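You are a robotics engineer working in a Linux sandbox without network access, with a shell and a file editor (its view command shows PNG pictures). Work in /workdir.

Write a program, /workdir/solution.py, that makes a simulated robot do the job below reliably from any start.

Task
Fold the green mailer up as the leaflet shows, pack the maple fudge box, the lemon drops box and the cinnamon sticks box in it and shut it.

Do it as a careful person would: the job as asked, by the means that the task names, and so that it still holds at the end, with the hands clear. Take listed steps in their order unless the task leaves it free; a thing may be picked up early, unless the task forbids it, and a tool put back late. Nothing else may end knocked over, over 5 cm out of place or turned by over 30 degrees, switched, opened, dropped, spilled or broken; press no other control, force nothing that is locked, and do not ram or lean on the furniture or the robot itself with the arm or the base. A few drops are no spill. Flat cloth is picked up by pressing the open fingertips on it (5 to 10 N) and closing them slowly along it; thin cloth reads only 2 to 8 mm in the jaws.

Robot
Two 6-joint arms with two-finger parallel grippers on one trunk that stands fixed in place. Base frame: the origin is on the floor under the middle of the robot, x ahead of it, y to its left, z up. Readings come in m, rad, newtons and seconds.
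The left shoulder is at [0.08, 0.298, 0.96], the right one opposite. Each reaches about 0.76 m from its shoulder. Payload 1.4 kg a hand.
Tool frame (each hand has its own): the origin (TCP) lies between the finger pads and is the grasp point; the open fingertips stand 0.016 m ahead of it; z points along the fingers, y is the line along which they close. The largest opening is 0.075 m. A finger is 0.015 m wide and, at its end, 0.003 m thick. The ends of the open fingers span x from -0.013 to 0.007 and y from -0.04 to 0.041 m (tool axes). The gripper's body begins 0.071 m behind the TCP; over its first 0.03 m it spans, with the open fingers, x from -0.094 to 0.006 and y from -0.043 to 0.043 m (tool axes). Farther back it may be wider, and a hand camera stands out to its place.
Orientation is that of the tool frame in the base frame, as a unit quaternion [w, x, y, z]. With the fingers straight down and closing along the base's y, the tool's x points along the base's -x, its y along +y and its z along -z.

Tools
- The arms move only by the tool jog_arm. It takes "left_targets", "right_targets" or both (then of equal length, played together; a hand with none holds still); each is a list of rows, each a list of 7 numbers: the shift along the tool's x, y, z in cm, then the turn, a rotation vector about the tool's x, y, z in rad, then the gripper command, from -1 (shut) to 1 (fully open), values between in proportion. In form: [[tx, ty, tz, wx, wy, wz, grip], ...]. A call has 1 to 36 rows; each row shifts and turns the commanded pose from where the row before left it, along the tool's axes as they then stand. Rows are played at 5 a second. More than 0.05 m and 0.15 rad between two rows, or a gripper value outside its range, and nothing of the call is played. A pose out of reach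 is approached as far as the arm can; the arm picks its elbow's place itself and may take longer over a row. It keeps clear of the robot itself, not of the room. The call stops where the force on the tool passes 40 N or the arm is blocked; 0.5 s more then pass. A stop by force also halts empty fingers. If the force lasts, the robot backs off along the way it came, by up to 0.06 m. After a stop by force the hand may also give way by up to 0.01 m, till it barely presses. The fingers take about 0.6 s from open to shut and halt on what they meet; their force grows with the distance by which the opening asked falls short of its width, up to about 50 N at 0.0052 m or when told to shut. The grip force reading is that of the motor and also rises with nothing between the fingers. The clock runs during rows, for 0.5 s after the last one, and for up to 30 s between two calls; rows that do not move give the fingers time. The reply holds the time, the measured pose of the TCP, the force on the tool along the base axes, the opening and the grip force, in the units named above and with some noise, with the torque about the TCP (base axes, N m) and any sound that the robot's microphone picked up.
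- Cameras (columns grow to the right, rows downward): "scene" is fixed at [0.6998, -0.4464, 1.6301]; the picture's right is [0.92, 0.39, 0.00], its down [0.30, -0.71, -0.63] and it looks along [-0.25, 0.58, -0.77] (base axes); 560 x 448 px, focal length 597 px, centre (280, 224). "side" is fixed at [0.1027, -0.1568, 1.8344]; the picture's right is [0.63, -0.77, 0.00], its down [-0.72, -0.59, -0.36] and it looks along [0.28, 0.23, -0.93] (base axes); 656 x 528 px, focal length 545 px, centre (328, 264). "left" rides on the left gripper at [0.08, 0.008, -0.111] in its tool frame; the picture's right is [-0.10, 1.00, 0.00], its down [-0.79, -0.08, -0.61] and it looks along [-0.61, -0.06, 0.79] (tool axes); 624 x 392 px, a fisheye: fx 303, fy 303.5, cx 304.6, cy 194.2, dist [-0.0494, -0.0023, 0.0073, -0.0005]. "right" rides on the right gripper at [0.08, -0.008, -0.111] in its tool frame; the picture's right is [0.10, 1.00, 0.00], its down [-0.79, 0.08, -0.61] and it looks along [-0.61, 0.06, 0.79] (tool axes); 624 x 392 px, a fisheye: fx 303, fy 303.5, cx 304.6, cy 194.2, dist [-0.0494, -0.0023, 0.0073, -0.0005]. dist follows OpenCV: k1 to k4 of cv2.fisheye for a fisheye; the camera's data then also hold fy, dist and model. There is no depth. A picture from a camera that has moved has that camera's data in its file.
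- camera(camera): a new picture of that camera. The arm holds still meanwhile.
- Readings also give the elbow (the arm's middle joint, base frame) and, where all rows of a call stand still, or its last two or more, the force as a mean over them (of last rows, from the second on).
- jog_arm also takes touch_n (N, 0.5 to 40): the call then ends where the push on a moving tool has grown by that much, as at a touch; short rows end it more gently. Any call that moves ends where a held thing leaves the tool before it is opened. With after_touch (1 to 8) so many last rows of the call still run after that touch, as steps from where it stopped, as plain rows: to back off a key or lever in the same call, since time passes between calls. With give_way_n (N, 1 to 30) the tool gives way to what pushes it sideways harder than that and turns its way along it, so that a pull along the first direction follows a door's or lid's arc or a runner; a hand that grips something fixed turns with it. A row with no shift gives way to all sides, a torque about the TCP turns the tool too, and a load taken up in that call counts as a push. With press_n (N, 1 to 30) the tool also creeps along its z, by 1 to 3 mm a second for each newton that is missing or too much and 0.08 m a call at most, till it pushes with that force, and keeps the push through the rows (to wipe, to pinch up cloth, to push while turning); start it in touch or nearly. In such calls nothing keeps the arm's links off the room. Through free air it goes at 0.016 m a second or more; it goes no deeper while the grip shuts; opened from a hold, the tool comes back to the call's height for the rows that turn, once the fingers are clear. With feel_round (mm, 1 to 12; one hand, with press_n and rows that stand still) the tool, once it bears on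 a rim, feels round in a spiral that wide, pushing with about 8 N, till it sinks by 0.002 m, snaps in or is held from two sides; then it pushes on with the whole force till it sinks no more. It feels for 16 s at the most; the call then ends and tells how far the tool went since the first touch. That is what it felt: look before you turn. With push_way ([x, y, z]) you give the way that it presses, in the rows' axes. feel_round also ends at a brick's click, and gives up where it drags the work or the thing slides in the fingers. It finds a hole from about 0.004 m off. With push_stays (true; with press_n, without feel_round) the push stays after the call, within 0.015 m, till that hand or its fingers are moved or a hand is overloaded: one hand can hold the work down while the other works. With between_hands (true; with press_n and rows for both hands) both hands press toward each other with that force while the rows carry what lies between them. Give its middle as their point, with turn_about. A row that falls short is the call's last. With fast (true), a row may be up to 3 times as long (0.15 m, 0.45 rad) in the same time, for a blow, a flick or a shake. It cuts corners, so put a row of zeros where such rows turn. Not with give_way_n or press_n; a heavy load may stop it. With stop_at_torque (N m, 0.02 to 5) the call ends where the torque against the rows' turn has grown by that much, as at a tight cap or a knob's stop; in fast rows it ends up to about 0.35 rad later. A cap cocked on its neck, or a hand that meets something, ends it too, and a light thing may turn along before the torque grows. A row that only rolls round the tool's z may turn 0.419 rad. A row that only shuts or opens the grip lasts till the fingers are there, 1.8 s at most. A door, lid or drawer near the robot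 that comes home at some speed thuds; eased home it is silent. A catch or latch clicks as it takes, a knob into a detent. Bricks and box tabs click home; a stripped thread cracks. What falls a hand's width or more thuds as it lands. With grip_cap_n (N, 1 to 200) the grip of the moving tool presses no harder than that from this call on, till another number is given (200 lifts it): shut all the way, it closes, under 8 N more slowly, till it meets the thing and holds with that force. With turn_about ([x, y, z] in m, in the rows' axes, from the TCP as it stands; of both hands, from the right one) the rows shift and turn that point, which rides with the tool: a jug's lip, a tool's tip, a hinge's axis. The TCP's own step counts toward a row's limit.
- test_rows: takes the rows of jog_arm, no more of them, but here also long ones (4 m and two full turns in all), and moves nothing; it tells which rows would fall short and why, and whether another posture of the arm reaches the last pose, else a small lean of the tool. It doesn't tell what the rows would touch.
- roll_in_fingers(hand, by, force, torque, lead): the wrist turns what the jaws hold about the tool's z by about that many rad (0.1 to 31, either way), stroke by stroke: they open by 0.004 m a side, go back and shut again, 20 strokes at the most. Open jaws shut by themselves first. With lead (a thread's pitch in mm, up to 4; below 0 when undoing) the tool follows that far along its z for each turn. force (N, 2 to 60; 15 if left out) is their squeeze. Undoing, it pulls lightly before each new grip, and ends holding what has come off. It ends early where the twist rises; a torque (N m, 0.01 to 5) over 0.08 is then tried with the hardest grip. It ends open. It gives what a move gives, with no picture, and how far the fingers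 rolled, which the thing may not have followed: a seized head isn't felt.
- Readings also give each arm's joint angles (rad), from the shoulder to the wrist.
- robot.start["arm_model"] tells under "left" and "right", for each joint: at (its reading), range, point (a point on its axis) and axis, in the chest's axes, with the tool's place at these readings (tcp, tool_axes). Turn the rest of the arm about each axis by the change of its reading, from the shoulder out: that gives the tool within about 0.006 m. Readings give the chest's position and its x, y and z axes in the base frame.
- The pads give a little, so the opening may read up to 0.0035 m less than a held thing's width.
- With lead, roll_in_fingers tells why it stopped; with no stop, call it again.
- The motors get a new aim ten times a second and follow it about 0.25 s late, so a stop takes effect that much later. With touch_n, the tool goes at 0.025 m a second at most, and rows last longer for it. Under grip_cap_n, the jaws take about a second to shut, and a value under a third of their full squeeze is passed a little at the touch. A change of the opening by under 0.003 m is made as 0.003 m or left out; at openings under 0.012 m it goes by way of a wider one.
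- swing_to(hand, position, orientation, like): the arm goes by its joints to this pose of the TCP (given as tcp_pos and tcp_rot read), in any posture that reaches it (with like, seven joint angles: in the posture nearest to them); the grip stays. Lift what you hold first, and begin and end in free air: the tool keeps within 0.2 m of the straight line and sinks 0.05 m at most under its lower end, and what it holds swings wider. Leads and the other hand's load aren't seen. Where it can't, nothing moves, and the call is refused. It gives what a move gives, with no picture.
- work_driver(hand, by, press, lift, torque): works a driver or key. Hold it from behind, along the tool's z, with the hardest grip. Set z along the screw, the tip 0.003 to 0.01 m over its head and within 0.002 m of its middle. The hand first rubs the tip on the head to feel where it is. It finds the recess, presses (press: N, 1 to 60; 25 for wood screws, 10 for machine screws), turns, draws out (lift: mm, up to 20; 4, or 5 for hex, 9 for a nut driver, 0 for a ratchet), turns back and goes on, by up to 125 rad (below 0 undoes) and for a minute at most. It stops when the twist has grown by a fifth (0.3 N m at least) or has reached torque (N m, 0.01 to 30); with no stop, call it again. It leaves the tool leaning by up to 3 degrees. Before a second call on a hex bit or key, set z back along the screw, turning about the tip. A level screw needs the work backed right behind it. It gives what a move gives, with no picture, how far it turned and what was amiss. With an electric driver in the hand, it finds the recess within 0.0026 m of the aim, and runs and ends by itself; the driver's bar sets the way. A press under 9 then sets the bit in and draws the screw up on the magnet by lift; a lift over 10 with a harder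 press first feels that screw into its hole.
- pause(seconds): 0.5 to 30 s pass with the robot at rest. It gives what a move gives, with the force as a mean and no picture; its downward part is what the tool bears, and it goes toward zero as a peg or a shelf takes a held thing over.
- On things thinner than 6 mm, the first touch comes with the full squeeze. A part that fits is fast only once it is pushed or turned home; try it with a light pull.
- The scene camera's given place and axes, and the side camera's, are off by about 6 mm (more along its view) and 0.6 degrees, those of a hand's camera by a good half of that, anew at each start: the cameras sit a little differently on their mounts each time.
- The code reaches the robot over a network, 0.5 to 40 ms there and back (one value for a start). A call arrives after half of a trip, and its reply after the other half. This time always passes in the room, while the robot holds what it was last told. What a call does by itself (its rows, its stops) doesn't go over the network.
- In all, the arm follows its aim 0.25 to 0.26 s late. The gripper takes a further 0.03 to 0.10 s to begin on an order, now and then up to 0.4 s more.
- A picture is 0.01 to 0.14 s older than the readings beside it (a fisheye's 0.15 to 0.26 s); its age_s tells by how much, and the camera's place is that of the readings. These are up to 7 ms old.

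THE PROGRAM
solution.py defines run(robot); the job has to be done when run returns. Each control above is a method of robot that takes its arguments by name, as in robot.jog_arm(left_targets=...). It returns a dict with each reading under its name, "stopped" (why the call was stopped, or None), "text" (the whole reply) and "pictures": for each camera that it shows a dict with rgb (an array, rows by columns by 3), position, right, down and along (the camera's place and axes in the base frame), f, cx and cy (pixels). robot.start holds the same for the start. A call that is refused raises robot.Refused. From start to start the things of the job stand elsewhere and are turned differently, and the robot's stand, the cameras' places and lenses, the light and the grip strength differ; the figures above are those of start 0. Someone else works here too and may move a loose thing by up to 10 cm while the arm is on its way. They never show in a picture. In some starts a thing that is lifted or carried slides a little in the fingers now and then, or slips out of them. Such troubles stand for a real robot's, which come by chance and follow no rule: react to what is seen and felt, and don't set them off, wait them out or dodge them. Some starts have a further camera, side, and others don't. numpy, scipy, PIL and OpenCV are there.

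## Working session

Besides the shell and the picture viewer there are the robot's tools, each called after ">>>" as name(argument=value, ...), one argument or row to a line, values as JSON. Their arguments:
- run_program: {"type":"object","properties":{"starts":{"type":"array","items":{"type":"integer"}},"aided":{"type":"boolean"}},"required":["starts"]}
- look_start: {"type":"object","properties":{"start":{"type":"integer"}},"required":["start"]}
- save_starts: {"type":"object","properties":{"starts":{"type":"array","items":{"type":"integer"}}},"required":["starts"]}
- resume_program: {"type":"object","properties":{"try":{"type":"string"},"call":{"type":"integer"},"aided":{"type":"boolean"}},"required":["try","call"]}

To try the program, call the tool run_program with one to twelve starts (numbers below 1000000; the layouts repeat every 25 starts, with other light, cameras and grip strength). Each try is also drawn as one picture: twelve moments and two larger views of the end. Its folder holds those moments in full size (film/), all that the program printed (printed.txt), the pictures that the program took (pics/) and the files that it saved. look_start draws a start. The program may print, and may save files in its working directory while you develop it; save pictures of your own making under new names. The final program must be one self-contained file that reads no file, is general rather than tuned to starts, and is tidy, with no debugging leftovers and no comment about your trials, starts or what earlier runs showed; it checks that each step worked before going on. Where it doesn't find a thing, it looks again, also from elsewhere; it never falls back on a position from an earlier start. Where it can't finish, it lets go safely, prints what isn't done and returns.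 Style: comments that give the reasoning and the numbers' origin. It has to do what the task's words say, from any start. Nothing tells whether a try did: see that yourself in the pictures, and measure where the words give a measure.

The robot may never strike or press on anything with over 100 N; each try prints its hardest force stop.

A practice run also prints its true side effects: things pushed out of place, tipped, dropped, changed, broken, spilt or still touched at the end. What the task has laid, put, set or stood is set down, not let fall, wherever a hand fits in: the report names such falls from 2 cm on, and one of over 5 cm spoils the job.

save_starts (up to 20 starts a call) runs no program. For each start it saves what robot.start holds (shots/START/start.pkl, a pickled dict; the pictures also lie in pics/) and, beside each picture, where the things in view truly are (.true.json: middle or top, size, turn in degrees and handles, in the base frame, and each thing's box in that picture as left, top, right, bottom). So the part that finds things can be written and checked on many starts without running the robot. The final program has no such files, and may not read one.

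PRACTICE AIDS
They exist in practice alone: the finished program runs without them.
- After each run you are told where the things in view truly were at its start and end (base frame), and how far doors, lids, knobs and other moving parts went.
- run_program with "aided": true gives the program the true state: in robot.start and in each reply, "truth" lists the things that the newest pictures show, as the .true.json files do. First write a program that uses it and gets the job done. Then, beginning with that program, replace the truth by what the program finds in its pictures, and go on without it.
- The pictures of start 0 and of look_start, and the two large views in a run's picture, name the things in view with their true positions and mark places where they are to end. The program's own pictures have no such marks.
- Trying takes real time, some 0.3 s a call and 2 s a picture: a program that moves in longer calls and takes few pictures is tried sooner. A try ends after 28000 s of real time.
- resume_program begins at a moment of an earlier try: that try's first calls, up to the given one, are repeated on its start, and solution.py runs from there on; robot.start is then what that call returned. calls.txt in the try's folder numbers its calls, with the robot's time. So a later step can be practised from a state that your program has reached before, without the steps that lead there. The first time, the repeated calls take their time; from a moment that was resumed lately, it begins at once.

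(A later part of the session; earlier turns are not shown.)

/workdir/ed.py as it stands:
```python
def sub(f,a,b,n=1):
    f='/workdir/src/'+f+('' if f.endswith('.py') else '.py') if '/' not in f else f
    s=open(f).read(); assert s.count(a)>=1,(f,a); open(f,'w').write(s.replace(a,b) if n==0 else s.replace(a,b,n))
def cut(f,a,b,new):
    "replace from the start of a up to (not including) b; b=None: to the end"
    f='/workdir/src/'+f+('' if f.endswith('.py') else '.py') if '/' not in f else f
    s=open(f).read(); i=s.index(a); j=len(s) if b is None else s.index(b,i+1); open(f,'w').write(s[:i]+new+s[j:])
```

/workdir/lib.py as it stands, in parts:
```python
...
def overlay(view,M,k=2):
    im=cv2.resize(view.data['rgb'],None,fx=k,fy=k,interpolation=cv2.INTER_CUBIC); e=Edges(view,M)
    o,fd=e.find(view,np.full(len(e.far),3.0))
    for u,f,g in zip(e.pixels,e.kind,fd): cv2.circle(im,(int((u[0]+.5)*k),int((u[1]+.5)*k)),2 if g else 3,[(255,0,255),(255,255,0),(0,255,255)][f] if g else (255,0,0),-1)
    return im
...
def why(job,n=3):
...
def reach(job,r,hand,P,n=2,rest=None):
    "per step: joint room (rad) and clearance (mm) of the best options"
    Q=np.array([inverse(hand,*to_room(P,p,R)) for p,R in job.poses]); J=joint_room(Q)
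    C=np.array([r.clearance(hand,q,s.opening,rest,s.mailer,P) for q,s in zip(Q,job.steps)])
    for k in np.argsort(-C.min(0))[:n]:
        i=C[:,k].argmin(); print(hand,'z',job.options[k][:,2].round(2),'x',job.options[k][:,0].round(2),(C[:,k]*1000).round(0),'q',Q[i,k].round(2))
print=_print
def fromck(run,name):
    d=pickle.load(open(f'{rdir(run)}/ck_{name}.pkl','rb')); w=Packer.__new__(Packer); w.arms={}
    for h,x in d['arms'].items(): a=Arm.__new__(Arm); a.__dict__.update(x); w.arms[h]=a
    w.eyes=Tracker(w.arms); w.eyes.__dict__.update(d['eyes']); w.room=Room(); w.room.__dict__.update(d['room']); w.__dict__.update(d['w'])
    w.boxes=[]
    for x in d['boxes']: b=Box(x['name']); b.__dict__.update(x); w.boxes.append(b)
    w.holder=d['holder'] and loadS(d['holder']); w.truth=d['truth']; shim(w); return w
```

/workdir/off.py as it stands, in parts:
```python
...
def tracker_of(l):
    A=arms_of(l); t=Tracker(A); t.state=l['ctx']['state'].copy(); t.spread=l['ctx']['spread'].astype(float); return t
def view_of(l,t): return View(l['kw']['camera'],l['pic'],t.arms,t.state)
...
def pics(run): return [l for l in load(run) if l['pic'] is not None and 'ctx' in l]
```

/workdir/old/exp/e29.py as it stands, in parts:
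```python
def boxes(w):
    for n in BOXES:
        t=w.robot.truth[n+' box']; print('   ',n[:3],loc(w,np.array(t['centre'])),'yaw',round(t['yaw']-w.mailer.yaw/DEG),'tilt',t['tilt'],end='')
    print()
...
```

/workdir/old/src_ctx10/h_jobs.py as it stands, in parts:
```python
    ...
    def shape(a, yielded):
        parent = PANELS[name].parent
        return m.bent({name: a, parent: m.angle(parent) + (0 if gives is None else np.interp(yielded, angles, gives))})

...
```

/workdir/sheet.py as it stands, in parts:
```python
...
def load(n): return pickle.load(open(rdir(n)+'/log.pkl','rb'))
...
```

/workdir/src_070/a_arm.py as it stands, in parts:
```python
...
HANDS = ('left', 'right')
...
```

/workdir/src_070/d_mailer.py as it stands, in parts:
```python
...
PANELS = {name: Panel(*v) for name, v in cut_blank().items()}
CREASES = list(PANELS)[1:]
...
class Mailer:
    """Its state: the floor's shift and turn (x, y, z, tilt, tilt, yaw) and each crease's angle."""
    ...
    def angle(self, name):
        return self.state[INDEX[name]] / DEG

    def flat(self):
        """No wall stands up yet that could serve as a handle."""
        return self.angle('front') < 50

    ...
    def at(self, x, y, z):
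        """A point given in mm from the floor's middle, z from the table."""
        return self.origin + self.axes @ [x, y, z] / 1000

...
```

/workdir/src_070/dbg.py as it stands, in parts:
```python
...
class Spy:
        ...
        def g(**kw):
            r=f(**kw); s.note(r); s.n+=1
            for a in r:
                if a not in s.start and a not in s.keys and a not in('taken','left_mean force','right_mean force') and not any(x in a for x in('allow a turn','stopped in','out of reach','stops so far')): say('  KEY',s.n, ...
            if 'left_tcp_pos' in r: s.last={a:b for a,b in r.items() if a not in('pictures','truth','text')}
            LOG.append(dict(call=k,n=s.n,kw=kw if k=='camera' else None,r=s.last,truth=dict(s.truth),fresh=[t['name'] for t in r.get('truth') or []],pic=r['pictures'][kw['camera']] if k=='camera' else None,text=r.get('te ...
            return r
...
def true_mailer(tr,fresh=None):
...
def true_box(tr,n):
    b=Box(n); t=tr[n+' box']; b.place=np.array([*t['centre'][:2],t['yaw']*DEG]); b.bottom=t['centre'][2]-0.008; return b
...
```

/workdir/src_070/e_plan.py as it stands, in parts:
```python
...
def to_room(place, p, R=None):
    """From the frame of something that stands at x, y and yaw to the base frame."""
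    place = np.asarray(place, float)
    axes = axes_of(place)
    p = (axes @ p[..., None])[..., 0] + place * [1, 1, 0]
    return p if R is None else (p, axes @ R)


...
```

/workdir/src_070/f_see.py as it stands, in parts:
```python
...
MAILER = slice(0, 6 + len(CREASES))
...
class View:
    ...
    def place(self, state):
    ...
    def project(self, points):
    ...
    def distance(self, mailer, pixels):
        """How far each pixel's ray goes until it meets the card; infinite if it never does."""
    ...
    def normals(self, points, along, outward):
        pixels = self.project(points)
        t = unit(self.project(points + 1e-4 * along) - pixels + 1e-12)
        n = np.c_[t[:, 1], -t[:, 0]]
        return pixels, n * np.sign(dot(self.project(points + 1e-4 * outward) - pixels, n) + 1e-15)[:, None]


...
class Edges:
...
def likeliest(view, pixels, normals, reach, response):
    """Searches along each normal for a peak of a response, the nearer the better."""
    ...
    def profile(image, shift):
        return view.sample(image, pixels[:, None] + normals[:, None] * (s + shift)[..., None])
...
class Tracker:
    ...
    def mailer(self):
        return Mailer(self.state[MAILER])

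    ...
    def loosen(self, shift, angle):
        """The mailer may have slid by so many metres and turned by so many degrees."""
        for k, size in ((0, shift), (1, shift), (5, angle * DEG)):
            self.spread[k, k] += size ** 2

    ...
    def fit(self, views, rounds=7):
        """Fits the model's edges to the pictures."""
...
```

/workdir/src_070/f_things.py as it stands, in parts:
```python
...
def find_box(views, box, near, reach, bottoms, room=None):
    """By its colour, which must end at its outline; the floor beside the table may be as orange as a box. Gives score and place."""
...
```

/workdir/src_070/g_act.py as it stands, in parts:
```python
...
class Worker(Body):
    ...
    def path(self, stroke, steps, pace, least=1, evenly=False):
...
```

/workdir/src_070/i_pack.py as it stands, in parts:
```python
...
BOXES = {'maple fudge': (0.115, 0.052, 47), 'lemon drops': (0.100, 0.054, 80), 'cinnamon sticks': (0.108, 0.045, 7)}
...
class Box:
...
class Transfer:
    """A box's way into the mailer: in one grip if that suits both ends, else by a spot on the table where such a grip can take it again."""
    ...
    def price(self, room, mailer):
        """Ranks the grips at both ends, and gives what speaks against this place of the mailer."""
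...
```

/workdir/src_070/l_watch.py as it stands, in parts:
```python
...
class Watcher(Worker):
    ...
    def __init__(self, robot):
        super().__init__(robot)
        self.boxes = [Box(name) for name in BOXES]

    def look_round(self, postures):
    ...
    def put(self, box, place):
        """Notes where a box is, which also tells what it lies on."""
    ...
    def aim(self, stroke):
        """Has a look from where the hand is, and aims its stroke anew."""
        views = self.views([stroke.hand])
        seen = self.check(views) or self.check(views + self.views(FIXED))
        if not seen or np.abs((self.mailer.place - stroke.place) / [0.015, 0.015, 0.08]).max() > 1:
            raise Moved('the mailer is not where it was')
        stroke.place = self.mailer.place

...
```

```bash
cd /workdir && cat > t38.py <<'E'
from lib import *
w=fromck('70:39','C0'); b=w.boxes[0]; L=load('70:39'); st=[l['ctx']['state'] for l in L if 'ctx' in l][-1]
m0=w.mailer; m=Mailer(st[MAILER]); t=true_mailer(L[-1]['truth'])
for x in (m0,m,t): print(x.place,{n:round(x.angle(n)) for n in CREASES if n[-1] not in 'LR' or n[:4]=='wing'})
tb=true_box(w.truth,b.name).place
w.put(b,tb+[0.01,-0.008,0]); T=Transfer(m,b,0); print(len(T.stack.kept),T.price(w.room,m),T.direct,{h:r.max() for h,r in T.fetching.items()},{h:r.max() for h,r in T.stacking.items()})
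why(T.stack,3)
T=Transfer(m0,b,0); why(T.stack,3)
E
OMP_NUM_THREADS=1 python t38.py; grep -n "While" runs/070_start42/notes.txt runs/070_start44/notes.txt runs/070_start28/notes.txt runs/070_start33/notes.txt | cut -c1-140 | grep -v "hand was held"
```

```text
[0.334 0.1142 -0.78] {'front': 90, 'back': 90, 'lid': -37, 'tuck': 1, 'wing L': -1, 'wing R': -3}
[0.334 0.114 -0.7791] {'front': 91, 'back': 89, 'lid': -37, 'tuck': 0, 'wing L': -1, 'wing R': -3}
[0.321 0.118 -0.7679] {'front': 90, 'back': 89, 'lid': -37, 'tuck': 0, 'wing L': -1, 'wing R': -3}
62 0.007854036659479108 (np.float64(0.004145963340520891), 'right', np.int64(0), np.int64(259)) {'left': np.float64(0.004000000000000234), 'right': np.float64(0.0102)} {'left': np.float64(0.0037262147597767314), 'right': np.float64(0.004145963340520891)}
best per step [38 24 4]
 z [0 0 -1] x [1 0 0] [38 24 4]
    {'front': 2} table 9 93
 z [0 0 -1] x [1 0 0] [38 24 4]
    {'front': 2} table 9 93
 z [0 0 -1] x [1 0 0] [38 24 4]
    {'front': 2} table 9 93
best per step [38 24 4]
 z [0 0 -1] x [1 0 0] [38 24 4]
    {'front': 3} table 9 93
 z [0 0 -1] x [1 0 0] [38 24 4]
    {'front': 3} table 9 93
 z [0 0 -1] x [1 0 0] [38 24 4]
    {'front': 3} table 9 93
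runs/070_start42/notes.txt:106:While folding the back: the mailer is not where it was.
runs/070_start42/notes.txt:349:While moving the mailer: the mailer is not where it was.
runs/070_start42/notes.txt:355:While moving the mailer: the mailer is not where it was.
runs/070_start42/notes.txt:361:While moving the mailer: the mailer is not where it was.
runs/070_start42/notes.txt:367:While moving the mailer: the mailer is not where it was.
runs/070_start44/notes.txt:378:While packing the maple fudge box: it is not where it was.
runs/070_start44/notes.txt:398:While packing the lemon drops box: it is not where it was.
runs/070_start44/notes.txt:416:While packing the cinnamon sticks box: it is not where it was.
runs/070_start44/notes.txt:552:While folding the lid: the mailer is not where it was.
runs/070_start28/notes.txt:371:While folding the tuck: the mailer is not where it was.
runs/070_start33/notes.txt:328:While packing the lemon drops box: a finger has come down on it.
runs/070_start33/notes.txt:362:While folding the tuck: the mailer is not where it was.
```

```bash
cd /workdir && sed -n 1,30p off.py | cut -c1-220; sed -n '/^def find_box/,/^def find_board/p' src/f_things.py; sed -n 345,368p runs/070_start42/notes.txt | cut -c1-170; sed -n 372,380p runs/070_start44/notes.txt | cut -c1-170;  sed -n 365,373p runs/070_start28/notes.txt | cut -c1-170; sed -n 323,330p runs/070_start33/notes.txt | cut -c1-170
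```

```text
from lib import *
import sys
def arms_of(l):
    A={}
    for h,d in l['ctx']['arms'].items(): a=Arm.__new__(Arm); a.__dict__.update(d); A[h]=a
    return A
def tracker_of(l):
    A=arms_of(l); t=Tracker(A); t.state=l['ctx']['state'].copy(); t.spread=l['ctx']['spread'].astype(float); return t
def view_of(l,t): return View(l['kw']['camera'],l['pic'],t.arms,t.state)
def truth_of(l): return true_mailer({k:dict(v) for k,v in l['truth'].items()},l['fresh'])
def pics(run): return [l for l in load(run) if l['pic'] is not None and 'ctx' in l]
def find_box(views, box, near, reach, bottoms, room=None):
    """By its colour, which must end at its outline; the floor beside the table may be as orange as a box. Gives score and place."""
    images = [cv2.morphologyEx(box_image(view, box), cv2.MORPH_CLOSE, np.ones((5, 5))) for view in views]    # closes the lettering
    inside = np.array(list(itertools.product(np.linspace(-0.9, 0.9, 11), np.linspace(-0.8, 0.8, 5), [0]))) * box.half
    model, weights = contrast(inside, outline(box.length + 0.018, box.width + 0.018, 0)[0])
    return max((search(views, images, model + (z + 0.7 * BOX_HEIGHT) * Z, weights, near, reach, 0.006, np.arange(0, 180, 8) * DEG, room)
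                for z in bottoms), key=lambda found: found[0])


def fit_box(view, box, place):
    """Moves the outlines of the box's faces onto the edge of its colour. Gives the contrast there, and the place.

    At a low angle, the window's glare turns the top white; the sides that show then keep their colour."""
    image, eye = box_image(view, box), (view.eye - np.r_[place[:2], box.bottom]) @ axes_of(place)
    faces = [(BOX_HEIGHT * Z, np.eye(3), box.length, box.width)]
    for way, length in ((X, box.width), (-X, box.width), (Y, box.length), (-Y, box.length)):
        if (eye - way * box.half) @ way > 0.015:
            faces.append((way * box.half + BOX_HEIGHT / 2 * Z, np.array([np.cross(Z, way), Z, way]), length, BOX_HEIGHT))
    rim, out = np.hstack([np.array(outline(*size, 0, 0.003)) @ axes + [[middle], [0 * Z]] for middle, axes, *size in faces])
    moves, best = np.array(list(itertools.product(range(-3, 4), range(-3, 4), range(-2, 3)))) * [1, 1, 10], 0
    for gap in (0.005, 0.003, 0.0015):
        places = place + gap * moves
        inner, outer = (view.sample(image, view.project(to_room(places[:, None], rim + s * gap * out + box.bottom * Z))) for s in (-1, 1))
        scores = (view.shows(to_room(places[:, None], rim + box.bottom * Z)) * np.maximum(inner - outer, 0)).sum(1) * 0.003 / (box.length + box.width) / 4
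        place = places[np.argmax(scores - 0.002 * np.abs(moves / [1, 1, 5]).sum(1))]
        best = max(best, scores.max())
    return best, place
CKPT D call 913 clock 1226.3 wall 1124
relocate [(['left'], 0.326, 0.213, -87)]
   look 916 left 1 NO MATCH [0 0 0] [-9 11 1] innerL:96>101
   look 918 left 3 NO MATCH [0 0 0] [-9 11 1] innerL:96>101
While moving the mailer: the mailer is not where it was.
   922 see0 264/454 NO [] [-10 11 1] innerL:96>101 | 
   927 see1 289/463 [] [-10 11 1] innerL:96>101 | 
relocate [(['left'], 0.325, 0.213, -87)]
   look 930 left 1 NO MATCH [0 0 0] [-10 11 1] innerL:96>101
   look 932 left 3 NO MATCH [0 0 0] [-10 11 1] innerL:96>101
While moving the mailer: the mailer is not where it was.
   936 see0 272/459 NO [] [-11 11 1] innerL:96>101 | 
   941 see1 288/459 [] [-10 11 1] innerL:96>101 | 
relocate [(['left'], 0.325, 0.213, -87)]
   look 944 left 1 NO MATCH [0 0 0] [-10 11 1] innerL:96>101
   look 946 left 3 NO MATCH [0 0 0] [-10 11 1] innerL:96>101
While moving the mailer: the mailer is not where it was.
   950 see0 279/457 NO [] [-11 11 1] innerL:96>101 | 
   955 see1 288/459 [] [-10 11 1] innerL:96>101 | 
relocate [(['left'], 0.325, 0.213, -87)]
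   look 958 left 1 NO MATCH [0 0 0] [-10 11 1] innerL:96>101
   look 960 left 3 NO MATCH [0 0 0] [-10 11 1] innerL:96>101
While moving the mailer: the mailer is not where it was.
   964 see0 271/458 NO [] [-11 11 1] innerL:96>101 | 
  934 hold: off [-2 1 0] w 8.9 F [2 1 4]  moved [3 1 0]
  936 slid: off [-2 0 2] w 8.9 F [-2 0 -1]  moved [109 -99 0]
   943 see0 492/694 [] [2 5 1]  | 
CKPT C0 call 943 clock 1281.3 wall 1223
--- maple fudge right 3 True
     aim 0.09 [-24.3 32.3] 3.7
While packing the maple fudge box: it is not where it was.
   950 see0 185/284 NO [] [2 5 1]  | 
   955 see1 255/393 NO [] [3 6 1]  | 
   905 see0 351/571 NO [] [-8 2 0] innerL:96>101 | innerL=96
   910 see1 351/546 NO [] [-7 3 0] innerL:96>101 | 
   915 see2 380/561 [] [-8 3 0] innerL:96>101 | 
CKPT D0 call 915 clock 1272.9 wall 1175
   look 918 left 1 NO MATCH [0 0 0] [-8 3 0] innerL:96>101
   look 920 left 3 NO MATCH [0 0 0] [-8 3 0] innerL:96>101
While folding the tuck: the mailer is not where it was.
   924 see0 342/541 NO [] [-8 2 0] innerL:96>101 | 
   929 see1 374/519 [] [-7 2 0] innerL:96>101 | 
CKPT C1 call 786 clock 1068.5 wall 1035
--- lemon drops left 3 False
     aim 0.25 [22.5 38.7] 0.9
  792 touch: off [-13 -3 13] rot [-1 4 1] w 74.9 F [2 -1 7] Ft [6 2 1]  moved [-2 2 1]
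    height 19
While packing the lemon drops box: a finger has come down on it.
   797 see0 248/307 [] [-1 -3 -1]  | 
   locate lemon drops 0.03 1.13
```

```bash
cd /workdir && cat > t39.py <<'E'
from off import *
ims=[]
for run,n in (('70:42',916),('70:42',920),('70:42',919),('70:28',918)):
    l=min(pics(run),key=lambda l:abs(l['n']-n)); t=tracker_of(l); v=view_of(l,t); f=t.fit([v]); v.place(f.state)
    print(run,l['n'],v.name,f.found.sum(),len(f.found),f.matches,round(f.score))
    names=np.array(list(PANELS))[f.panel]; print('  ',{str(n):f'{f.found[names==n].sum()}/{(names==n).sum()}' for n in PANELS if (names==n).any()})
    im=overlay(v,Mailer(f.state[MAILER]),2); c=v.project(Mailer(f.state[MAILER]).at(0,40,60)[None])[0]*2; x=int(np.clip(c[0]-350,0,im.shape[1]-700)); y=int(np.clip(c[1]-300,0,im.shape[0]-600)); ims.append(im[y:y+600,x:x+700])
cv2.imwrite('v/s.png',np.vstack([np.hstack(ims[:2]),np.hstack(ims[2:])])[...,::-1])
E
OMP_NUM_THREADS=1 python t39.py; sed -n 17,45p src/f_see.py; sed -n 96,116p src/f_see.py;  sed -n 148,244p src/f_see.py
```

```text
70:42 916 left 92 167 False 10
   {'floor': '0/1', 'front': '4/30', 'back': '0/4', 'wing L': '0/12', 'outer L': '14/27', 'top L': '12/12', 'inner L': '0/1', 'front ear R': '0/1', 'wing R': '4/4', 'outer R': '27/37', 'top R': '31/37', 'inner R': '0/1'}
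70:42 920 side 69 110 True 28
   {'front': '1/14', 'lid': '1/2', 'tuck': '37/43', 'wing L': '13/21', 'front ear R': '0/2', 'wing R': '8/10', 'outer R': '8/15', 'top R': '1/2', 'inner R': '0/1'}
70:42 919 scene 107 183 False 20
   {'floor': '22/22', 'back': '1/1', 'lid': '0/2', 'tuck': '4/36', 'outer L': '9/10', 'top L': '8/9', 'inner L': '0/9', 'back ear R': '3/3', 'wing R': '21/23', 'outer R': '39/42', 'top R': '0/13', 'inner R': '0/13'}
70:28 918 left 35 93 False -34
   {'front': '2/28', 'back': '1/4', 'lid': '0/3', 'tuck': '0/4', 'front ear L': '1/1', 'wing L': '6/8', 'outer L': '2/4', 'top L': '11/20', 'inner L': '12/20', 'wing R': '0/1'}
class View:
    """A picture, and the camera's pose as the filter corrects it."""

    def __init__(self, name, picture, arms, state):
        self.name, self.data = name, picture
        r, g, b = np.moveaxis(gaussian_filter(picture['rgb'].astype(np.float32), (0.7, 0.7, 0)), -1, 0)
        self.light = (r + g + b) / 3
        self.excess = g - (r + b) / 2
        self.green = (g - r) / (self.light + 15)    # card about 0.4, grey 0, wood below 0
        self.tint = (r - g + 1j * (g - b)) / (np.maximum(r, g) + 8)    # the colour without its brightness
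        self.read = arms[name].seat if name in HANDS else camera_pose(picture)
        self.arms = {hand: (arm.q_read - arm.slack(), arm.width) for hand, arm in arms.items()}
        self.carried = arms[name].carried if name in HANDS else None
        self.place(state)
        self.depth = self.robot_depth()

    def like(self, tint, within):
        """From 1 for a colour down to -1 for any that is so far from it."""
        return np.clip(3 - 4 * np.abs(self.tint - tint) / within, -1, 1).astype(np.float32)

    def place(self, state):
        self.joints = {hand: q + state[LASTING[hand]] + state[PASSING[hand]] for hand, (q, _) in self.arms.items()}
        p, R = self.read
        if self.name in HANDS:
            self.tool = forward(self.name, self.joints[self.name])
            p, R = self.tool[0] + self.tool[1] @ p, self.tool[1] @ R
        mount = state[MOUNT[self.name]]
        self.eye, self.axes = p + R @ mount[:3], R @ turn(mount[3:])

    def shows(self, points, pixels=None):
        """Which points are in the picture and not behind the robot."""
        pixels = self.project(points) if pixels is None else pixels
        rows, columns = self.light.shape
        u, v = np.moveaxis(pixels, -1, 0)
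        free = self.depth[np.clip(v + 2, 0, rows - 1).astype(int) // 4, np.clip(u + 2, 0, columns - 1).astype(int) // 4]
        return (u > 4) & (v > 4) & (u < columns - 5) & (v < rows - 5) & (dot(points - self.eye, points - self.eye) < np.maximum(free, 0) ** 2)

    def values(self, image, points):
        """An image's values at points in the room, and zero where they cannot be seen."""
        pixels = self.project(points)
        return self.sample(image, pixels) * self.shows(points, pixels)

    def covered(self, mailer):
        """A mask of the mailer, a little too large."""
        mask = np.zeros(self.light.shape, np.uint8)
        for name in PANELS:
            cv2.fillConvexPoly(mask, cv2.convexHull(self.project(mailer.rims([name])).clip(-999, 1999).astype(np.int32)), 1)
        return cv2.dilate(mask, np.ones((9, 9), np.uint8))

    def distance(self, mailer, pixels):
def rim_samples():
    rows = []
    for k, (name, panel) in enumerate(PANELS.items()):
        for j, (a, e, n) in enumerate(zip(panel.corners, panel.edges, panel.normals)):
            count = int(np.linalg.norm(e) / 0.005)
            rows += [[k, 10 * k + j, *(a + e * (i + 0.5) / count), *unit(e), *n] for i in range(count) if count > 1]
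    rows = np.array(rows)
    beyond = rows[:, 2:5] + 0.0003 * rows[:, 8:11]    # a crease is where the flat blank goes on
    creased = [any(PANELS[n].outside(point) < 0 and (PANELS[n].parent == name or PANELS[name].parent == n) for n in PANELS)
               for point, name in zip(beyond, np.array(list(PANELS))[rows[:, 0].astype(int)])]
    rows = np.c_[rows, creased]
    notch = (np.abs(rows[:, 2]) < 0.014) & (rows[:, 3] < -0.12)
    tabs = (np.abs(rows[:, 2]) > 0.24) & (np.abs(np.abs(rows[:, 3]) - 0.03) < 0.014)
    return rows[~notch & ~tabs]


RIM = rim_samples()


class Edges:
    """The mailer's edges that a view should show, each with its line of search.

    Against the room the card's green ends. Against other card, a cut edge that faces
    the camera is a brown line, and any other edge is a step in brightness.
    """

    def __init__(self, view, mailer):
        panel = RIM[:, 0].astype(int)
        R, t = (np.array([mailer.frames[name][k] for name in PANELS])[panel] for k in (0, 1))
        middle, along, outward = (np.einsum('nij,nj->ni', R, RIM[:, k:k + 3]) for k in (2, 5, 8))
        middle += t
        thick, crease = R[:, :, 2] * CARD / 2, RIM[:, 11] > 0
        thick *= np.sign(dot(view.eye - middle, thick))[:, None]    # to the face that shows
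        pixels, normals = view.normals(middle, along, outward)
        width = 2 * dot(pixels - view.project(middle + thick), normals)
        far = np.linalg.norm(middle - view.eye, axis=1)
        half = np.abs(width) / 2
        front, inside, outside, farther = (view.distance(mailer, pixels + d[:, None] * normals) - far for d in (0 * half, -half - 1.5, half + 2.5, half + 6))
        free = np.isinf(outside) & np.isinf(farther)
        line = ~crease & (width > 0.8) & np.isfinite(outside)
        step = ~line & (inside < 0.012) & (outside > 0.012) & np.isfinite(outside)
        keep = view.shows(middle) & (front > -0.004) & np.isfinite(inside) & (np.minimum(inside, outside) > -0.012) & (free | line | step)
        points = middle + thick * np.where(line, 0, np.where(crease, -np.sign(width), 1))[:, None]    # where the green ends
        self.points, self.normals, self.far, self.width = points[keep], normals[keep], far[keep], width[keep]
        self.pixels, self.panel, self.edge, self.kind = view.project(self.points), panel[keep], RIM[keep, 1].astype(int), (line + 2 * step)[keep]
        moves = view.camera_motion(self.points)
        moves[:, :3], moves[:, 3:6] = np.eye(3), np.cross(np.eye(3), (self.points - mailer.frames['floor'][1])[:, None])
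        names = np.array(list(PANELS))[self.panel]
        for name in CREASES:
            R, t = mailer.frames[name]
            moved = np.isin(names, SUBTREE[name])
            moves[moved, INDEX[name]] = np.cross(mailer.hinge(name), self.points[moved] - t - R @ PANELS[name].crease)
        self.slopes = np.einsum('nij,nj->ni', moves, view.slope(self.points, self.normals))

    def find(self, view, reach):
        """Each edge's offset along its normal, and whether it was found."""
        offsets, found = np.zeros(len(reach)), np.zeros(len(reach), bool)
        for kind, response in enumerate((green_ends, brown_line, light_step)):
            k = self.kind == kind
            offsets[k], found[k] = likeliest(view, self.pixels[k], self.normals[k], reach[k], functools.partial(response, view, self.width[k, None]))
        return offsets, found


def likeliest(view, pixels, normals, reach, response):
    """Searches along each normal for a peak of a response, the nearer the better."""
    s = np.arange(-reach.max(initial=0) // 1 - 1, reach.max(initial=0) + 1.6, 0.5)

    def profile(image, shift):
        return view.sample(image, pixels[:, None] + normals[:, None] * (s + shift)[..., None])
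    strength, sharp = response(profile)
    line, (rows, columns) = pixels[:, None] + normals[:, None] * s[:, None], view.light.shape
    peak = (sharp >= np.roll(sharp, 1, 1)) & (sharp >= np.roll(sharp, -1, 1)) & np.all((line > 3) & (line < [columns - 4, rows - 4]), -1)
    score = strength * peak * (np.abs(s) <= reach[:, None])
    k = np.clip((score * np.exp(-(s / reach[:, None]) ** 2)).argmax(1), 1, len(s) - 2)
    n = np.arange(len(k))
    a, b, c = sharp[n, k - 1], sharp[n, k], sharp[n, k + 1]
    return s[k] + np.clip(0.25 * (c - a) / np.maximum(2 * b - a - c, 1e-6), -0.5, 0.5), score[n, k] > 0


def green_ends(view, _, profile, green=None):
    before, after = (profile(view.green if green is None else green, shift) for shift in (-2, 2))
    drop = np.clip(before, -0.3, 0.35) - np.clip(after, -0.3, 0.35)
    return drop * (before > 0.12) * (after < 0.55 * before) * (drop > 0.15), profile(view.excess, -0.5) - profile(view.excess, 0.5)


def brown_line(view, width, profile):
    left, right = (profile(view.green, side * (width / 2 + 2)) for side in (-1, 1))
    line = (profile(view.green, -width / 4) + profile(view.green, width / 4)) / 2
    dip = np.minimum(left, right) - line
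    return np.minimum(dip, 0.3) * (dip > 0.07) * (np.minimum(left, right) > 0.12), left + right - 2 * line


def light_step(view, _, profile):
    before, inner, outer, after = (np.log(profile(view.light, shift) + 10) for shift in (-2, -0.5, 0.5, 2))
    step, green = np.abs(before - after), np.minimum(profile(view.green, -2), profile(view.green, 2))
    return np.minimum(step, 0.5) * (step > 0.1) * (green > 0.12), np.abs(inner - outer)
```

View /workdir/v/s.png

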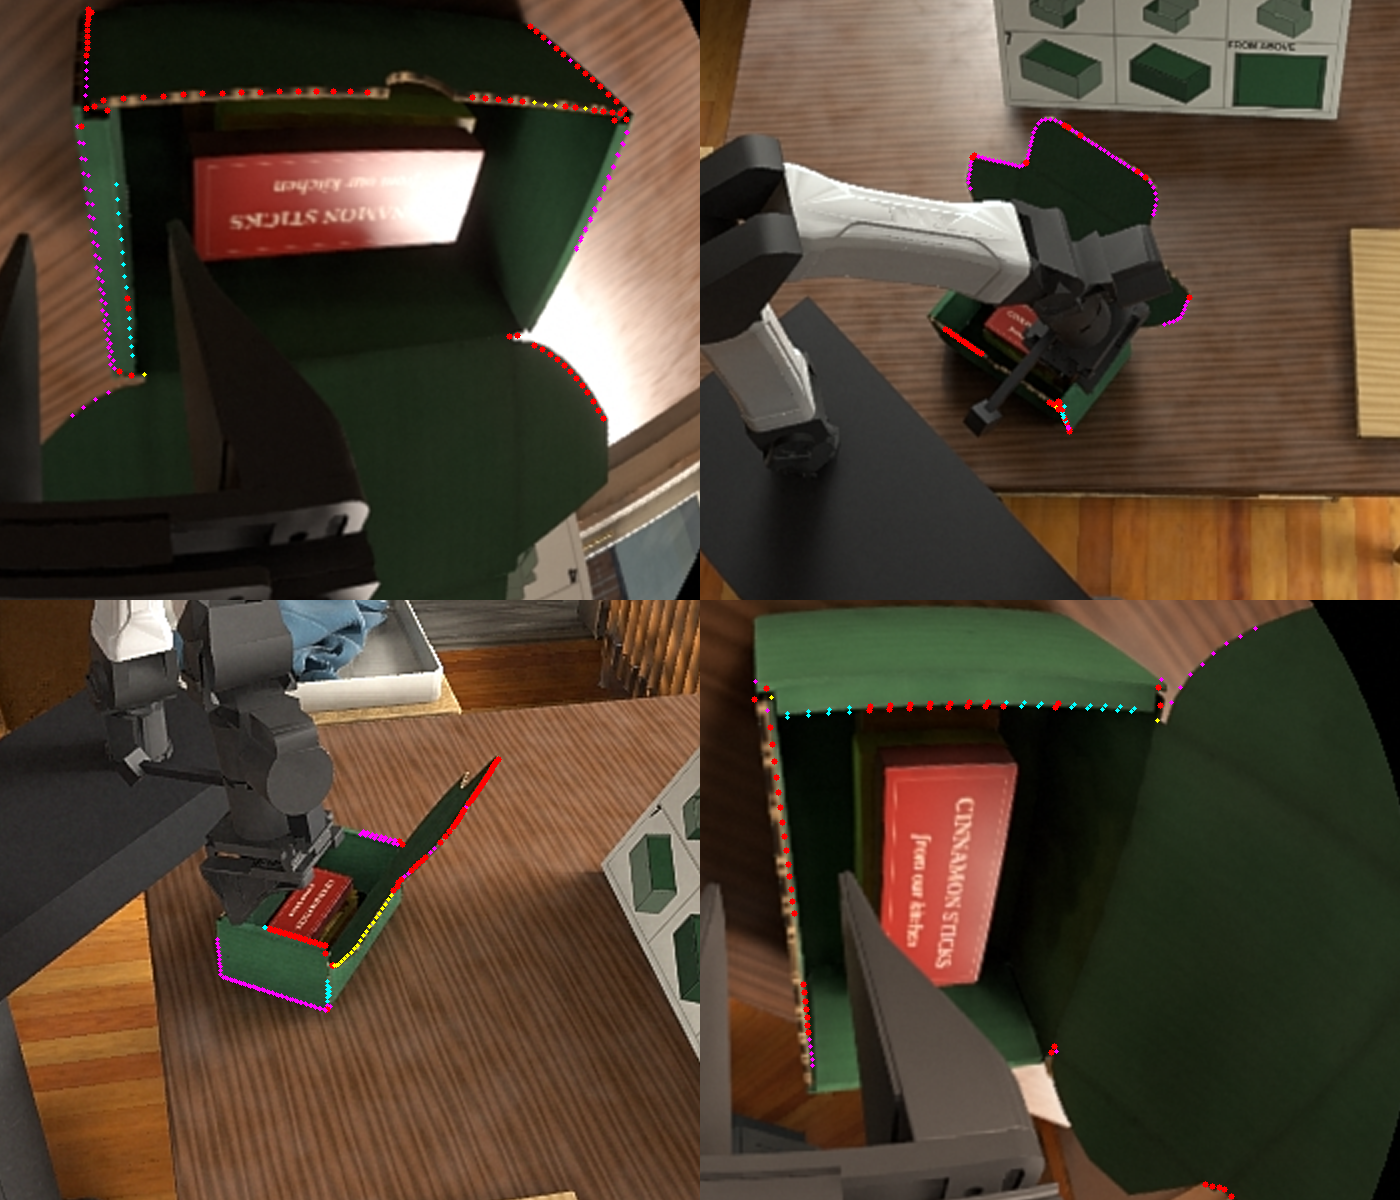

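```bash
cd /workdir && cat > t40.py <<'E'
from off import *
import os
if not os.path.exists('looks.pkl'):
    D=[]
    for s in (27,28,29,30,33,34,38,39,42,43,44,50):
        P=[l for l in pics(f'70:{s}') if l['ctx']['by'][0] in ('aim',) and l['kw']['camera'] in HANDS]
        D+=[{**l,'s':s} for l in P[::2]]
    pickle.dump(D,open('looks.pkl','wb'))
D=pickle.load(open('looks.pkl','rb')); R=[]; rng=np.random.default_rng(0)
for l in D:
    t=tracker_of(l); t.loosen(0.0007,0.2); v=view_of(l,t); f=t.fit([v]); m=t.mailer
    ph=0 if m.flat() else 1 if m.angle('outer L')<80 else 2 if m.angle('outer R')<80 else 3 if m.angle('lid')<50 else 4
    a=rng.uniform(0,6.28); t.state[:2]+=0.03*np.array([np.cos(a),np.sin(a)]); g=t.fit([v]); back=np.linalg.norm(g.state[:2]-t.state[:2])
    R.append([ph,f.found.mean() if len(f.found) else 0,f.matches,g.found.mean() if len(g.found) else 0,g.matches,len(f.found),f.score/max(1,len(f.found)),g.score/max(1,len(g.found))])
R=np.array(R,float)
for ph in range(5):
    r=R[R[:,0]==ph]
    if len(r): print(ph,len(r),'found',np.percentile(r[:,1],[5,25,50]).round(2),'match',r[:,2].mean().round(2),'score',np.percentile(r[:,6],[2,10,50]).round(2),'| shifted found',np.percentile(r[:,3],[50,90]).round(2),'match',r[:,4].mean().round(2),'score',np.percentile(r[:,7],[50,90,98]).round(2),'n',np.percentile(r[:,5],[5,50]))
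E
time OMP_NUM_THREADS=1 python t40.py
```

```text
Traceback (most recent call last):
  File "/workdir/t40.py", line 6, in <module>
    P=[l for l in pics(f'70:{s}') if l['ctx']['by'][0] in ('aim',) and l['kw']['camera'] in HANDS]
                  ~~~~^^^^^^^^^^^
  File "/workdir/off.py", line 11, in pics
    def pics(run): return [l for l in load(run) if l['pic'] is not None and 'ctx' in l]
                                      ~~~~^^^^^
  File "/workdir/sheet.py", line 4, in load
    def load(n): return pickle.load(open(rdir(n)+'/log.pkl','rb'))
                                    ~~~~^^^^^^^^^^^^^^^^^^^^^^^^^
FileNotFoundError: [Errno 2] No such file or directory: '/workdir/runs/070_start34/log.pkl'

real	0m1.366s
user	0m0.907s
sys	0m0.441s
```

```bash
cd /workdir && sed -i 's/33,34,38/33,38/' t40.py && time OMP_NUM_THREADS=1 python t40.py
```

```text
0 42 found [0.68 0.77 0.81] match 0.98 score [0.32 0.48 0.68] | shifted found [0.39 0.67] match 0.05 score [-0.64 -0.06 0.44] n [34.15 99.5]
1 92 found [0.66 0.83 0.9] match 0.92 score [-0.01 0.34 0.79] | shifted found [0.31 0.74] match 0.02 score [-0.82 0.02 0.27] n [53 97.5]
2 21 found [0.68 0.77 0.81] match 0.95 score [0.24 0.36 0.61] | shifted found [0.33 0.5] match 0.0 score [-0.58 -0.28 -0.12] n [85 124]
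3 48 found [0.51 0.61 0.73] match 0.52 score [-0.33 -0.13 0.41] | shifted found [0.25 0.42] match 0.0 score [-0.74 -0.37 0.01] n [5.35 75.5]
4 25 found [0.68 0.88 0.92] match 0.96 score [-0.14 0.38 0.83] | shifted found [0.27 0.57] match 0.0 score [-0.76 -0.24 -0.06] n [59.2 130]
real	0m35.421s
user	0m34.603s
sys	0m0.772s
```

```bash
cd /workdir && python - <<'E'
from ed import *
sub('f_see.py',"""        front, inside, outside, farther = (view.distance(mailer, pixels + d[:, None] * normals) - far for d in (0 * half, -half - 1.5, half + 2.5, half + 6))
        free = np.isinf(outside) & np.isinf(farther)
""","""        front, inside, deeper, outside, farther = (view.distance(mailer, pixels + d[:, None] * normals) - far
                                                   for d in (0 * half, -half - 1.5, -half - 3, half + 2.5, half + 6))
        free = np.isinf(outside) & np.isinf(farther) & np.isfinite(deeper)
""")
sub('f_see.py',"""            offsets[k], found[k] = likeliest(view, self.pixels[k], self.normals[k], reach[k], functools.partial(response, view, self.width[k, None]))
        return offsets, found
""","""            offsets[k], found[k] = likeliest(view, self.pixels[k], self.normals[k], reach[k], functools.partial(response, view, self.width[k, None]))
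        k = ~found & (self.kind > 0)    # a box or a deep shadow may hide the card behind an edge
        inner = self.pixels[k] - (self.width * (self.kind == 1) / 2)[k, None] * self.normals[k]
        offsets[k], found[k] = likeliest(view, inner, self.normals[k], reach[k], functools.partial(green_ends, view, 0))
        return offsets, found
""")
sub('f_see.py',"""    before, after = (profile(view.green if green is None else green, shift) for shift in (-2, 2))
""","""    deeper, before, after = (profile(view.green if green is None else green, shift) for shift in (-3.5, -2, 2))
    before = np.maximum(before, deeper)    # glare bleeds over the edge
""")
E
time OMP_NUM_THREADS=1 python t40.py; OMP_NUM_THREADS=1 python t39.py
```

```text
0 42 found [0.65 0.77 0.82] match 0.98 score [0.33 0.5 0.68] | shifted found [0.4 0.62] match 0.05 score [-0.59 -0.07 0.46] n [34.15 99.5]
1 92 found [0.72 0.88 0.92] match 0.95 score [0.03 0.52 0.82] | shifted found [0.36 0.74] match 0.03 score [-0.79 0.02 0.29] n [52.55 97.5]
2 21 found [0.72 0.84 0.89] match 1.0 score [0.39 0.43 0.79] | shifted found [0.35 0.51] match 0.0 score [-0.48 -0.28 -0.11] n [85 124]
3 48 found [0.67 0.79 0.87] match 0.77 score [0.04 0.35 0.71] | shifted found [0.26 0.43] match 0.0 score [-0.66 -0.34 0.12] n [4.7 74]
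4 25 found [0.78 0.93 0.96] match 0.96 score [0.32 0.48 0.89] | shifted found [0.29 0.58] match 0.0 score [-0.78 -0.2 -0.02] n [59.2 129]
70:42 916 left 134 167 True 92
   {'floor': '0/1', 'front': '28/30', 'back': '1/4', 'wing L': '0/12', 'outer L': '24/27', 'top L': '12/12', 'inner L': '1/1', 'front ear R': '0/1', 'wing R': '4/4', 'outer R': '32/37', 'top R': '31/37', 'inner R': '1/1'}
70:42 920 side 97 113 True 80
   {'front': '12/15', 'lid': '1/2', 'tuck': '42/43', 'wing L': '14/21', 'front ear R': '6/6', 'wing R': '10/10', 'outer R': '10/13', 'top R': '1/2', 'inner R': '1/1'}
70:42 919 scene 152 179 True 116
   {'floor': '22/22', 'back': '1/1', 'lid': '0/2', 'tuck': '23/32', 'outer L': '10/10', 'top L': '9/9', 'inner L': '0/9', 'back ear R': '3/3', 'wing R': '21/23', 'outer R': '39/42', 'top R': '13/13', 'inner R': '11/13'}
70:28 918 left 82 93 True 70
   {'front': '26/28', 'back': '1/4', 'lid': '2/3', 'tuck': '2/4', 'front ear L': '1/1', 'wing L': '8/8', 'outer L': '2/4', 'top L': '20/20', 'inner L': '19/20', 'wing R': '1/1'}
real	0m39.871s
user	0m39.153s
sys	0m0.696s
```

```bash
cd /workdir && python - <<'E'
from ed import *
sub('l_watch.py',"""        if not seen or np.abs((self.mailer.place - stroke.place) / [0.015, 0.015, 0.08]).max() > 1:
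""","""        self.missed = not seen and not self.missed    # missed twice, with better views in between: it is this view that is poor
        if self.missed or np.abs((self.mailer.place - stroke.place) / [0.015, 0.015, 0.08]).max() > 1:
""")
sub('l_watch.py',"""        self.boxes = [Box(name) for name in BOXES]
""","""        self.boxes, self.missed = [Box(name) for name in BOXES], False
""")
E
grep -n "aim \|height\|locate\|^--- \(maple\|lemon\|cinn\)" runs/070_start{28,29,30,33,42,43,44}/notes.txt | sed 's/runs.070_start//; s/.notes.txt:[0-9]*://' | awk '{s=substr($0,1,2); if(s!=p){printf "\n%s:",s;p=s}; $0=substr($0,3); gsub(/ +/," "); sub(/locate [a-z]+ [a-z]+/,"loc"); sub(/ (fudge|drops|sticks)/,""); printf "%s",$0}'; echo; sed -n 308,345p runs/070_start33/notes.txt | cut -c1-150 | grep -v "see\|look"
cat > t41.py <<'E'
from off import *
ims=[]
for run,n,name in (('70:33',789,'lemon drops'),('70:44',946,'maple fudge'),('70:39',865,'maple fudge'),('70:39',877,'maple fudge')):
    l=min([l for l in pics(run) if l['kw']['camera'] in HANDS],key=lambda l:abs(l['n']-n)); t=tracker_of(l); v=view_of(l,t); b=true_box(l['truth'],name); im=l['pic']['rgb'].copy()
    for u in v.project(to_room(b.place,b.points+b.bottom*Z)): cv2.circle(im,tuple(u.astype(int).tolist()),2,(0,255,0),-1)
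    if run=='70:39' and n>870:
        V=[view_of(x,t) for x in pics(run)[-3:]]; w=fromck(run,'C0'); print(l['n'],[x.name for x in V],w.boxes[0].place,find_box(V,b,w.boxes[0].place,0.03,[b.bottom],w.room))
    ims.append(im)
cv2.imwrite('v/s.png',np.vstack([np.hstack(ims[:2]),np.hstack(ims[2:])])[...,::-1])
E
OMP_NUM_THREADS=1 python t41.py
```

```text
28:relocate [(['right', 'left'], 0.347, 0.197, -20)]relocate [(['left'], 0.343, 0.22, -88)]relocate [(['left'], 0.333, 0.221, -88)]relocate [(['left'], 0.318, 0.186, -77)]relocate [(['left'], 0.277, 0.147, -77)]--- maple right 3 True aim 0.44 [-10.1 0.3] 1.0 height -3 loc 0.03 1.99--- lemon left 4 True aim 0.28 [1.4 3.8] 0.1 height 2 loc 0.03 2.0--- cinnamon left 4 True aim 0.42 [-0.6 3.3] 0.4 height 2 loc 0.03 2.37relocate [(['left'], 0.32, 0.148, -94)]
29:relocate [(['right', 'left'], 0.395, -0.099, -56)]relocate [(['right'], 0.366, -0.006, -101)]relocate [(['left'], 0.384, 0.007, -99)]relocate []--- maple right 4 True aim 0.46 [-2.5 4.3] 0.9 height -1 loc 0.03 2.36--- lemon right 6 True aim 0.2 [-2.5 4.3] 0.0 height 1 loc 0.03 2.37--- cinnamon right 6 True aim 1.09 [-2 1.8] -0.0 height 1 loc 0.03 2.68relocate [(['left'], 0.346, -0.009, -113)]
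30:relocate [(['left'], 0.324, 0.138, -65)]relocate [(['left'], 0.35, 0.172, -95)]relocate [(['left'], 0.343, 0.137, -88)]relocate [(['left'], 0.334, 0.156, -88)]relocate [(['left'], 0.335, 0.173, -85)]relocate [(['left'], 0.293, 0.13, -65)]--- maple right 3 True aim 0.74 [-9.5 -3.6] 0.1 height -2 loc 0.03 1.75--- lemon right 4 True aim 0.46 [-4.5 -8.1] 1.0 height -2 loc 0.03 1.97--- cinnamon left 4 True aim 0.29 [4.5 -4.6] 1.6 height 4 loc 0.03 2.66relocate [(['left'], 0.355, 0.089, -72)]
33:relocate []relocate [(['left'], 0.35, 0.21, -93)]relocate [(['left'], 0.361, 0.198, -94)]relocate [(['left'], 0.336, 0.216, -77)]relocate [(['left'], 0.338, 0.22, -56)]--- maple right 4 False aim 0.34 [-10 -12.8] -2.1 height -3 loc 0.03 1.3--- maple left 4 True aim 0.86 [-4.8 -8] -2.7 height 3 loc 0.03 1.91--- lemon left 3 False aim 0.25 [22.5 38.7] 0.9 height 19 loc 0.03 1.13--- lemon left -1 True aim 0.47 [2.5 -8.8] 2.0 height 4 loc 0.03 2.57--- cinnamon left -1 True aim 0.2 [1.5 -16.8] -5.6 height 3 loc 0.03 2.76relocate [(['left'], 0.339, 0.203, -87)]
42:relocate [(['left'], 0.322, 0.245, -66)]relocate [(['left'], 0.357, 0.209, -91)]relocate [(['left'], 0.325, 0.228, -78)]relocate [(['left'], 0.315, 0.272, -79)]--- maple right 4 False aim 0.29 [-3 14.7] -1.0 height -1 loc 0.03 1.0--- maple left 5 True aim 0.76 [-4.2 13.4] -0.7 height 0 loc 0.03 2.65--- lemon left -1 True aim 0.53 [4 14.2] 1.0 height 0 loc 0.03 1.87--- cinnamon left 2 True aim 0.65 [3.5 16.7] 0.7 height 0 loc 0.03 1.94relocate [(['left'], 0.326, 0.213, -87)]relocate [(['left'], 0.325, 0.213, -87)]relocate [(['left'], 0.325, 0.213, -87)]relocate [(['left'], 0.325, 0.213, -87)]relocate [(['left'], 0.305, 0.213, -95)]
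43:relocate [(['right', 'left'], 0.345, 0.137, -11)]relocate [(['right', 'left'], 0.329, 0.149, -13)]relocate [(['left'], 0.338, 0.122, -20)]relocate [(['left'], 0.338, 0.144, -92)]relocate [(['left'], 0.354, 0.148, -86)]relocate [(['left'], 0.309, 0.113, -43)]--- maple right 4 True aim 0.52 [-5.5 2.5] -0.1 height -2 loc 0.03 2.35--- lemon right 4 True aim 0.21 [-1.5 -1.5] 1.9 height -1 loc 0.03 2.55--- cinnamon left 4 True aim 0.39 [10.5 -0.5] 0.4 height 7 loc 0.03 2.73relocate [(['left'], 0.331, 0.05, -76)]
44:relocate [(['left'], 0.342, 0.105, -40)]relocate [(['left'], 0.345, 0.099, -40)]relocate [(['left'], 0.346, 0.093, -40)]relocate [(['right', 'left'], 0.336, 0.159, -8)]relocate [(['left'], 0.345, 0.073, -79)]relocate [(['left'], 0.323, 0.103, -92)]relocate [(['left'], 0.314, 0.153, -89)]relocate [(['left'], 0.284, 0.248, -114)]relocate [(['left'], 0.353, 0.072, -96)]relocate [(['left'], 0.326, 0.133, -90)]relocate [(['left'], 0.328, 0.199, -81)]relocate [(['left'], 0.253, 0.091, -81)]--- maple right 3 True aim 0.09 [-24.3 32.3] 3.7 loc 0.03 0.6--- maple right 3 True aim 0.27 [4.2 13.8] 1.7 height -2 loc 0.03 2.37--- lemon right 6 True aim 0.25 [-16.3 31.8] 1.7 loc 0.03 1.27--- lemon right 5 True aim 0.45 [4.7 9.8] 1.1 height -2 loc 0.03 1.71--- cinnamon left 4 True aim 0.1 [-35.8 44.8] -3.0 loc 0.03 1.84--- cinnamon left 0 True aim 0.49 [9.7 5.3] 0.4 height 3 loc 0.03 2.18relocate [(['left'], 0.335, 0.054, -80)]
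    height -3
  733 shut: off [0 1 -3] w 51.9 F [2 8 0] Ft [-2 -12 3]  moved [-2 3 1]
  743 down: off [1 -3 -4] w 51.9 F [1 -1 6] Ft [-1 2 3]  moved [-2 3 1]
   locate maple fudge 0.03 1.3
     752 maple fudge False true [227.4 -21.7 0] 146 tilt 0 err [-2 -7]
--- maple fudge left 4 True
     aim 0.86 [-4.8 -8] -2.7
  761 touch: off [-1 -2 -3] w 74.9 F [3 4 10] Ft [-2 -3 -1]  moved [-2 3 1]
    height 3
  765 shut: off [-1 -2 3] w 51.9 F [5 6 0] Ft [-4 -4 -1]  moved [-2 3 1]
  778 down: off [0 0 -1] w 51.9 F [0 0 8]  moved [-2 2 1]
   locate maple fudge 0.03 1.91
     786 maple fudge True true [-6.9 0.1 3] 181 tilt 0 err [0 -1]
CKPT C1 call 786 clock 1068.5 wall 1035
--- lemon drops left 3 False
     aim 0.25 [22.5 38.7] 0.9
  792 touch: off [-13 -3 13] rot [-1 4 1] w 74.9 F [2 -1 7] Ft [6 2 1]  moved [-2 2 1]
    height 19
While packing the lemon drops box: a finger has come down on it.
   locate lemon drops 0.03 1.13
     802 lemon drops False true [399.9 49.8 16] 9 tilt 0 err [-9 1]
--- lemon drops left -1 True
     aim 0.47 [2.5 -8.8] 2.0
  811 touch: off [-5 -1 -2] w 74.9 F [-9 -2 7] Ft [109 23 7]  moved [-2 3 1]
    height 4
  817 shut: off [0 -1 4] w 53.4 F [12 3 0] Ft [-130 -29 -7]  moved [-2 3 1]
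  828 down: off [-2 -3 -5] w 53.4 F [-2 0 7]  moved [-2 3 1]
   locate lemon drops 0.03 2.57
     836 lemon drops True true [-7.6 -5.6 19] -1 tilt 0 err [-1 2]
CKPT C2 call 836 clock 1141.5 wall 1088
--- cinnamon sticks left -1 True
     aim 0.2 [1.5 -16.8] -5.6
  845 touch: off [9 2 -2] rot [0 -3 0] w 74.9 F [-1 -1 7] Ft [2.705e+18 1.875e+18 -5.989e+16] front=89 lid=-34 moved [-3 0 2]
    height 3
877 ['right', 'scene', 'side'] [0.5556 -0.1378 2.374] (np.float64(1.5460806396910167), array([0.5676, -0.1118, 2.339]))
```

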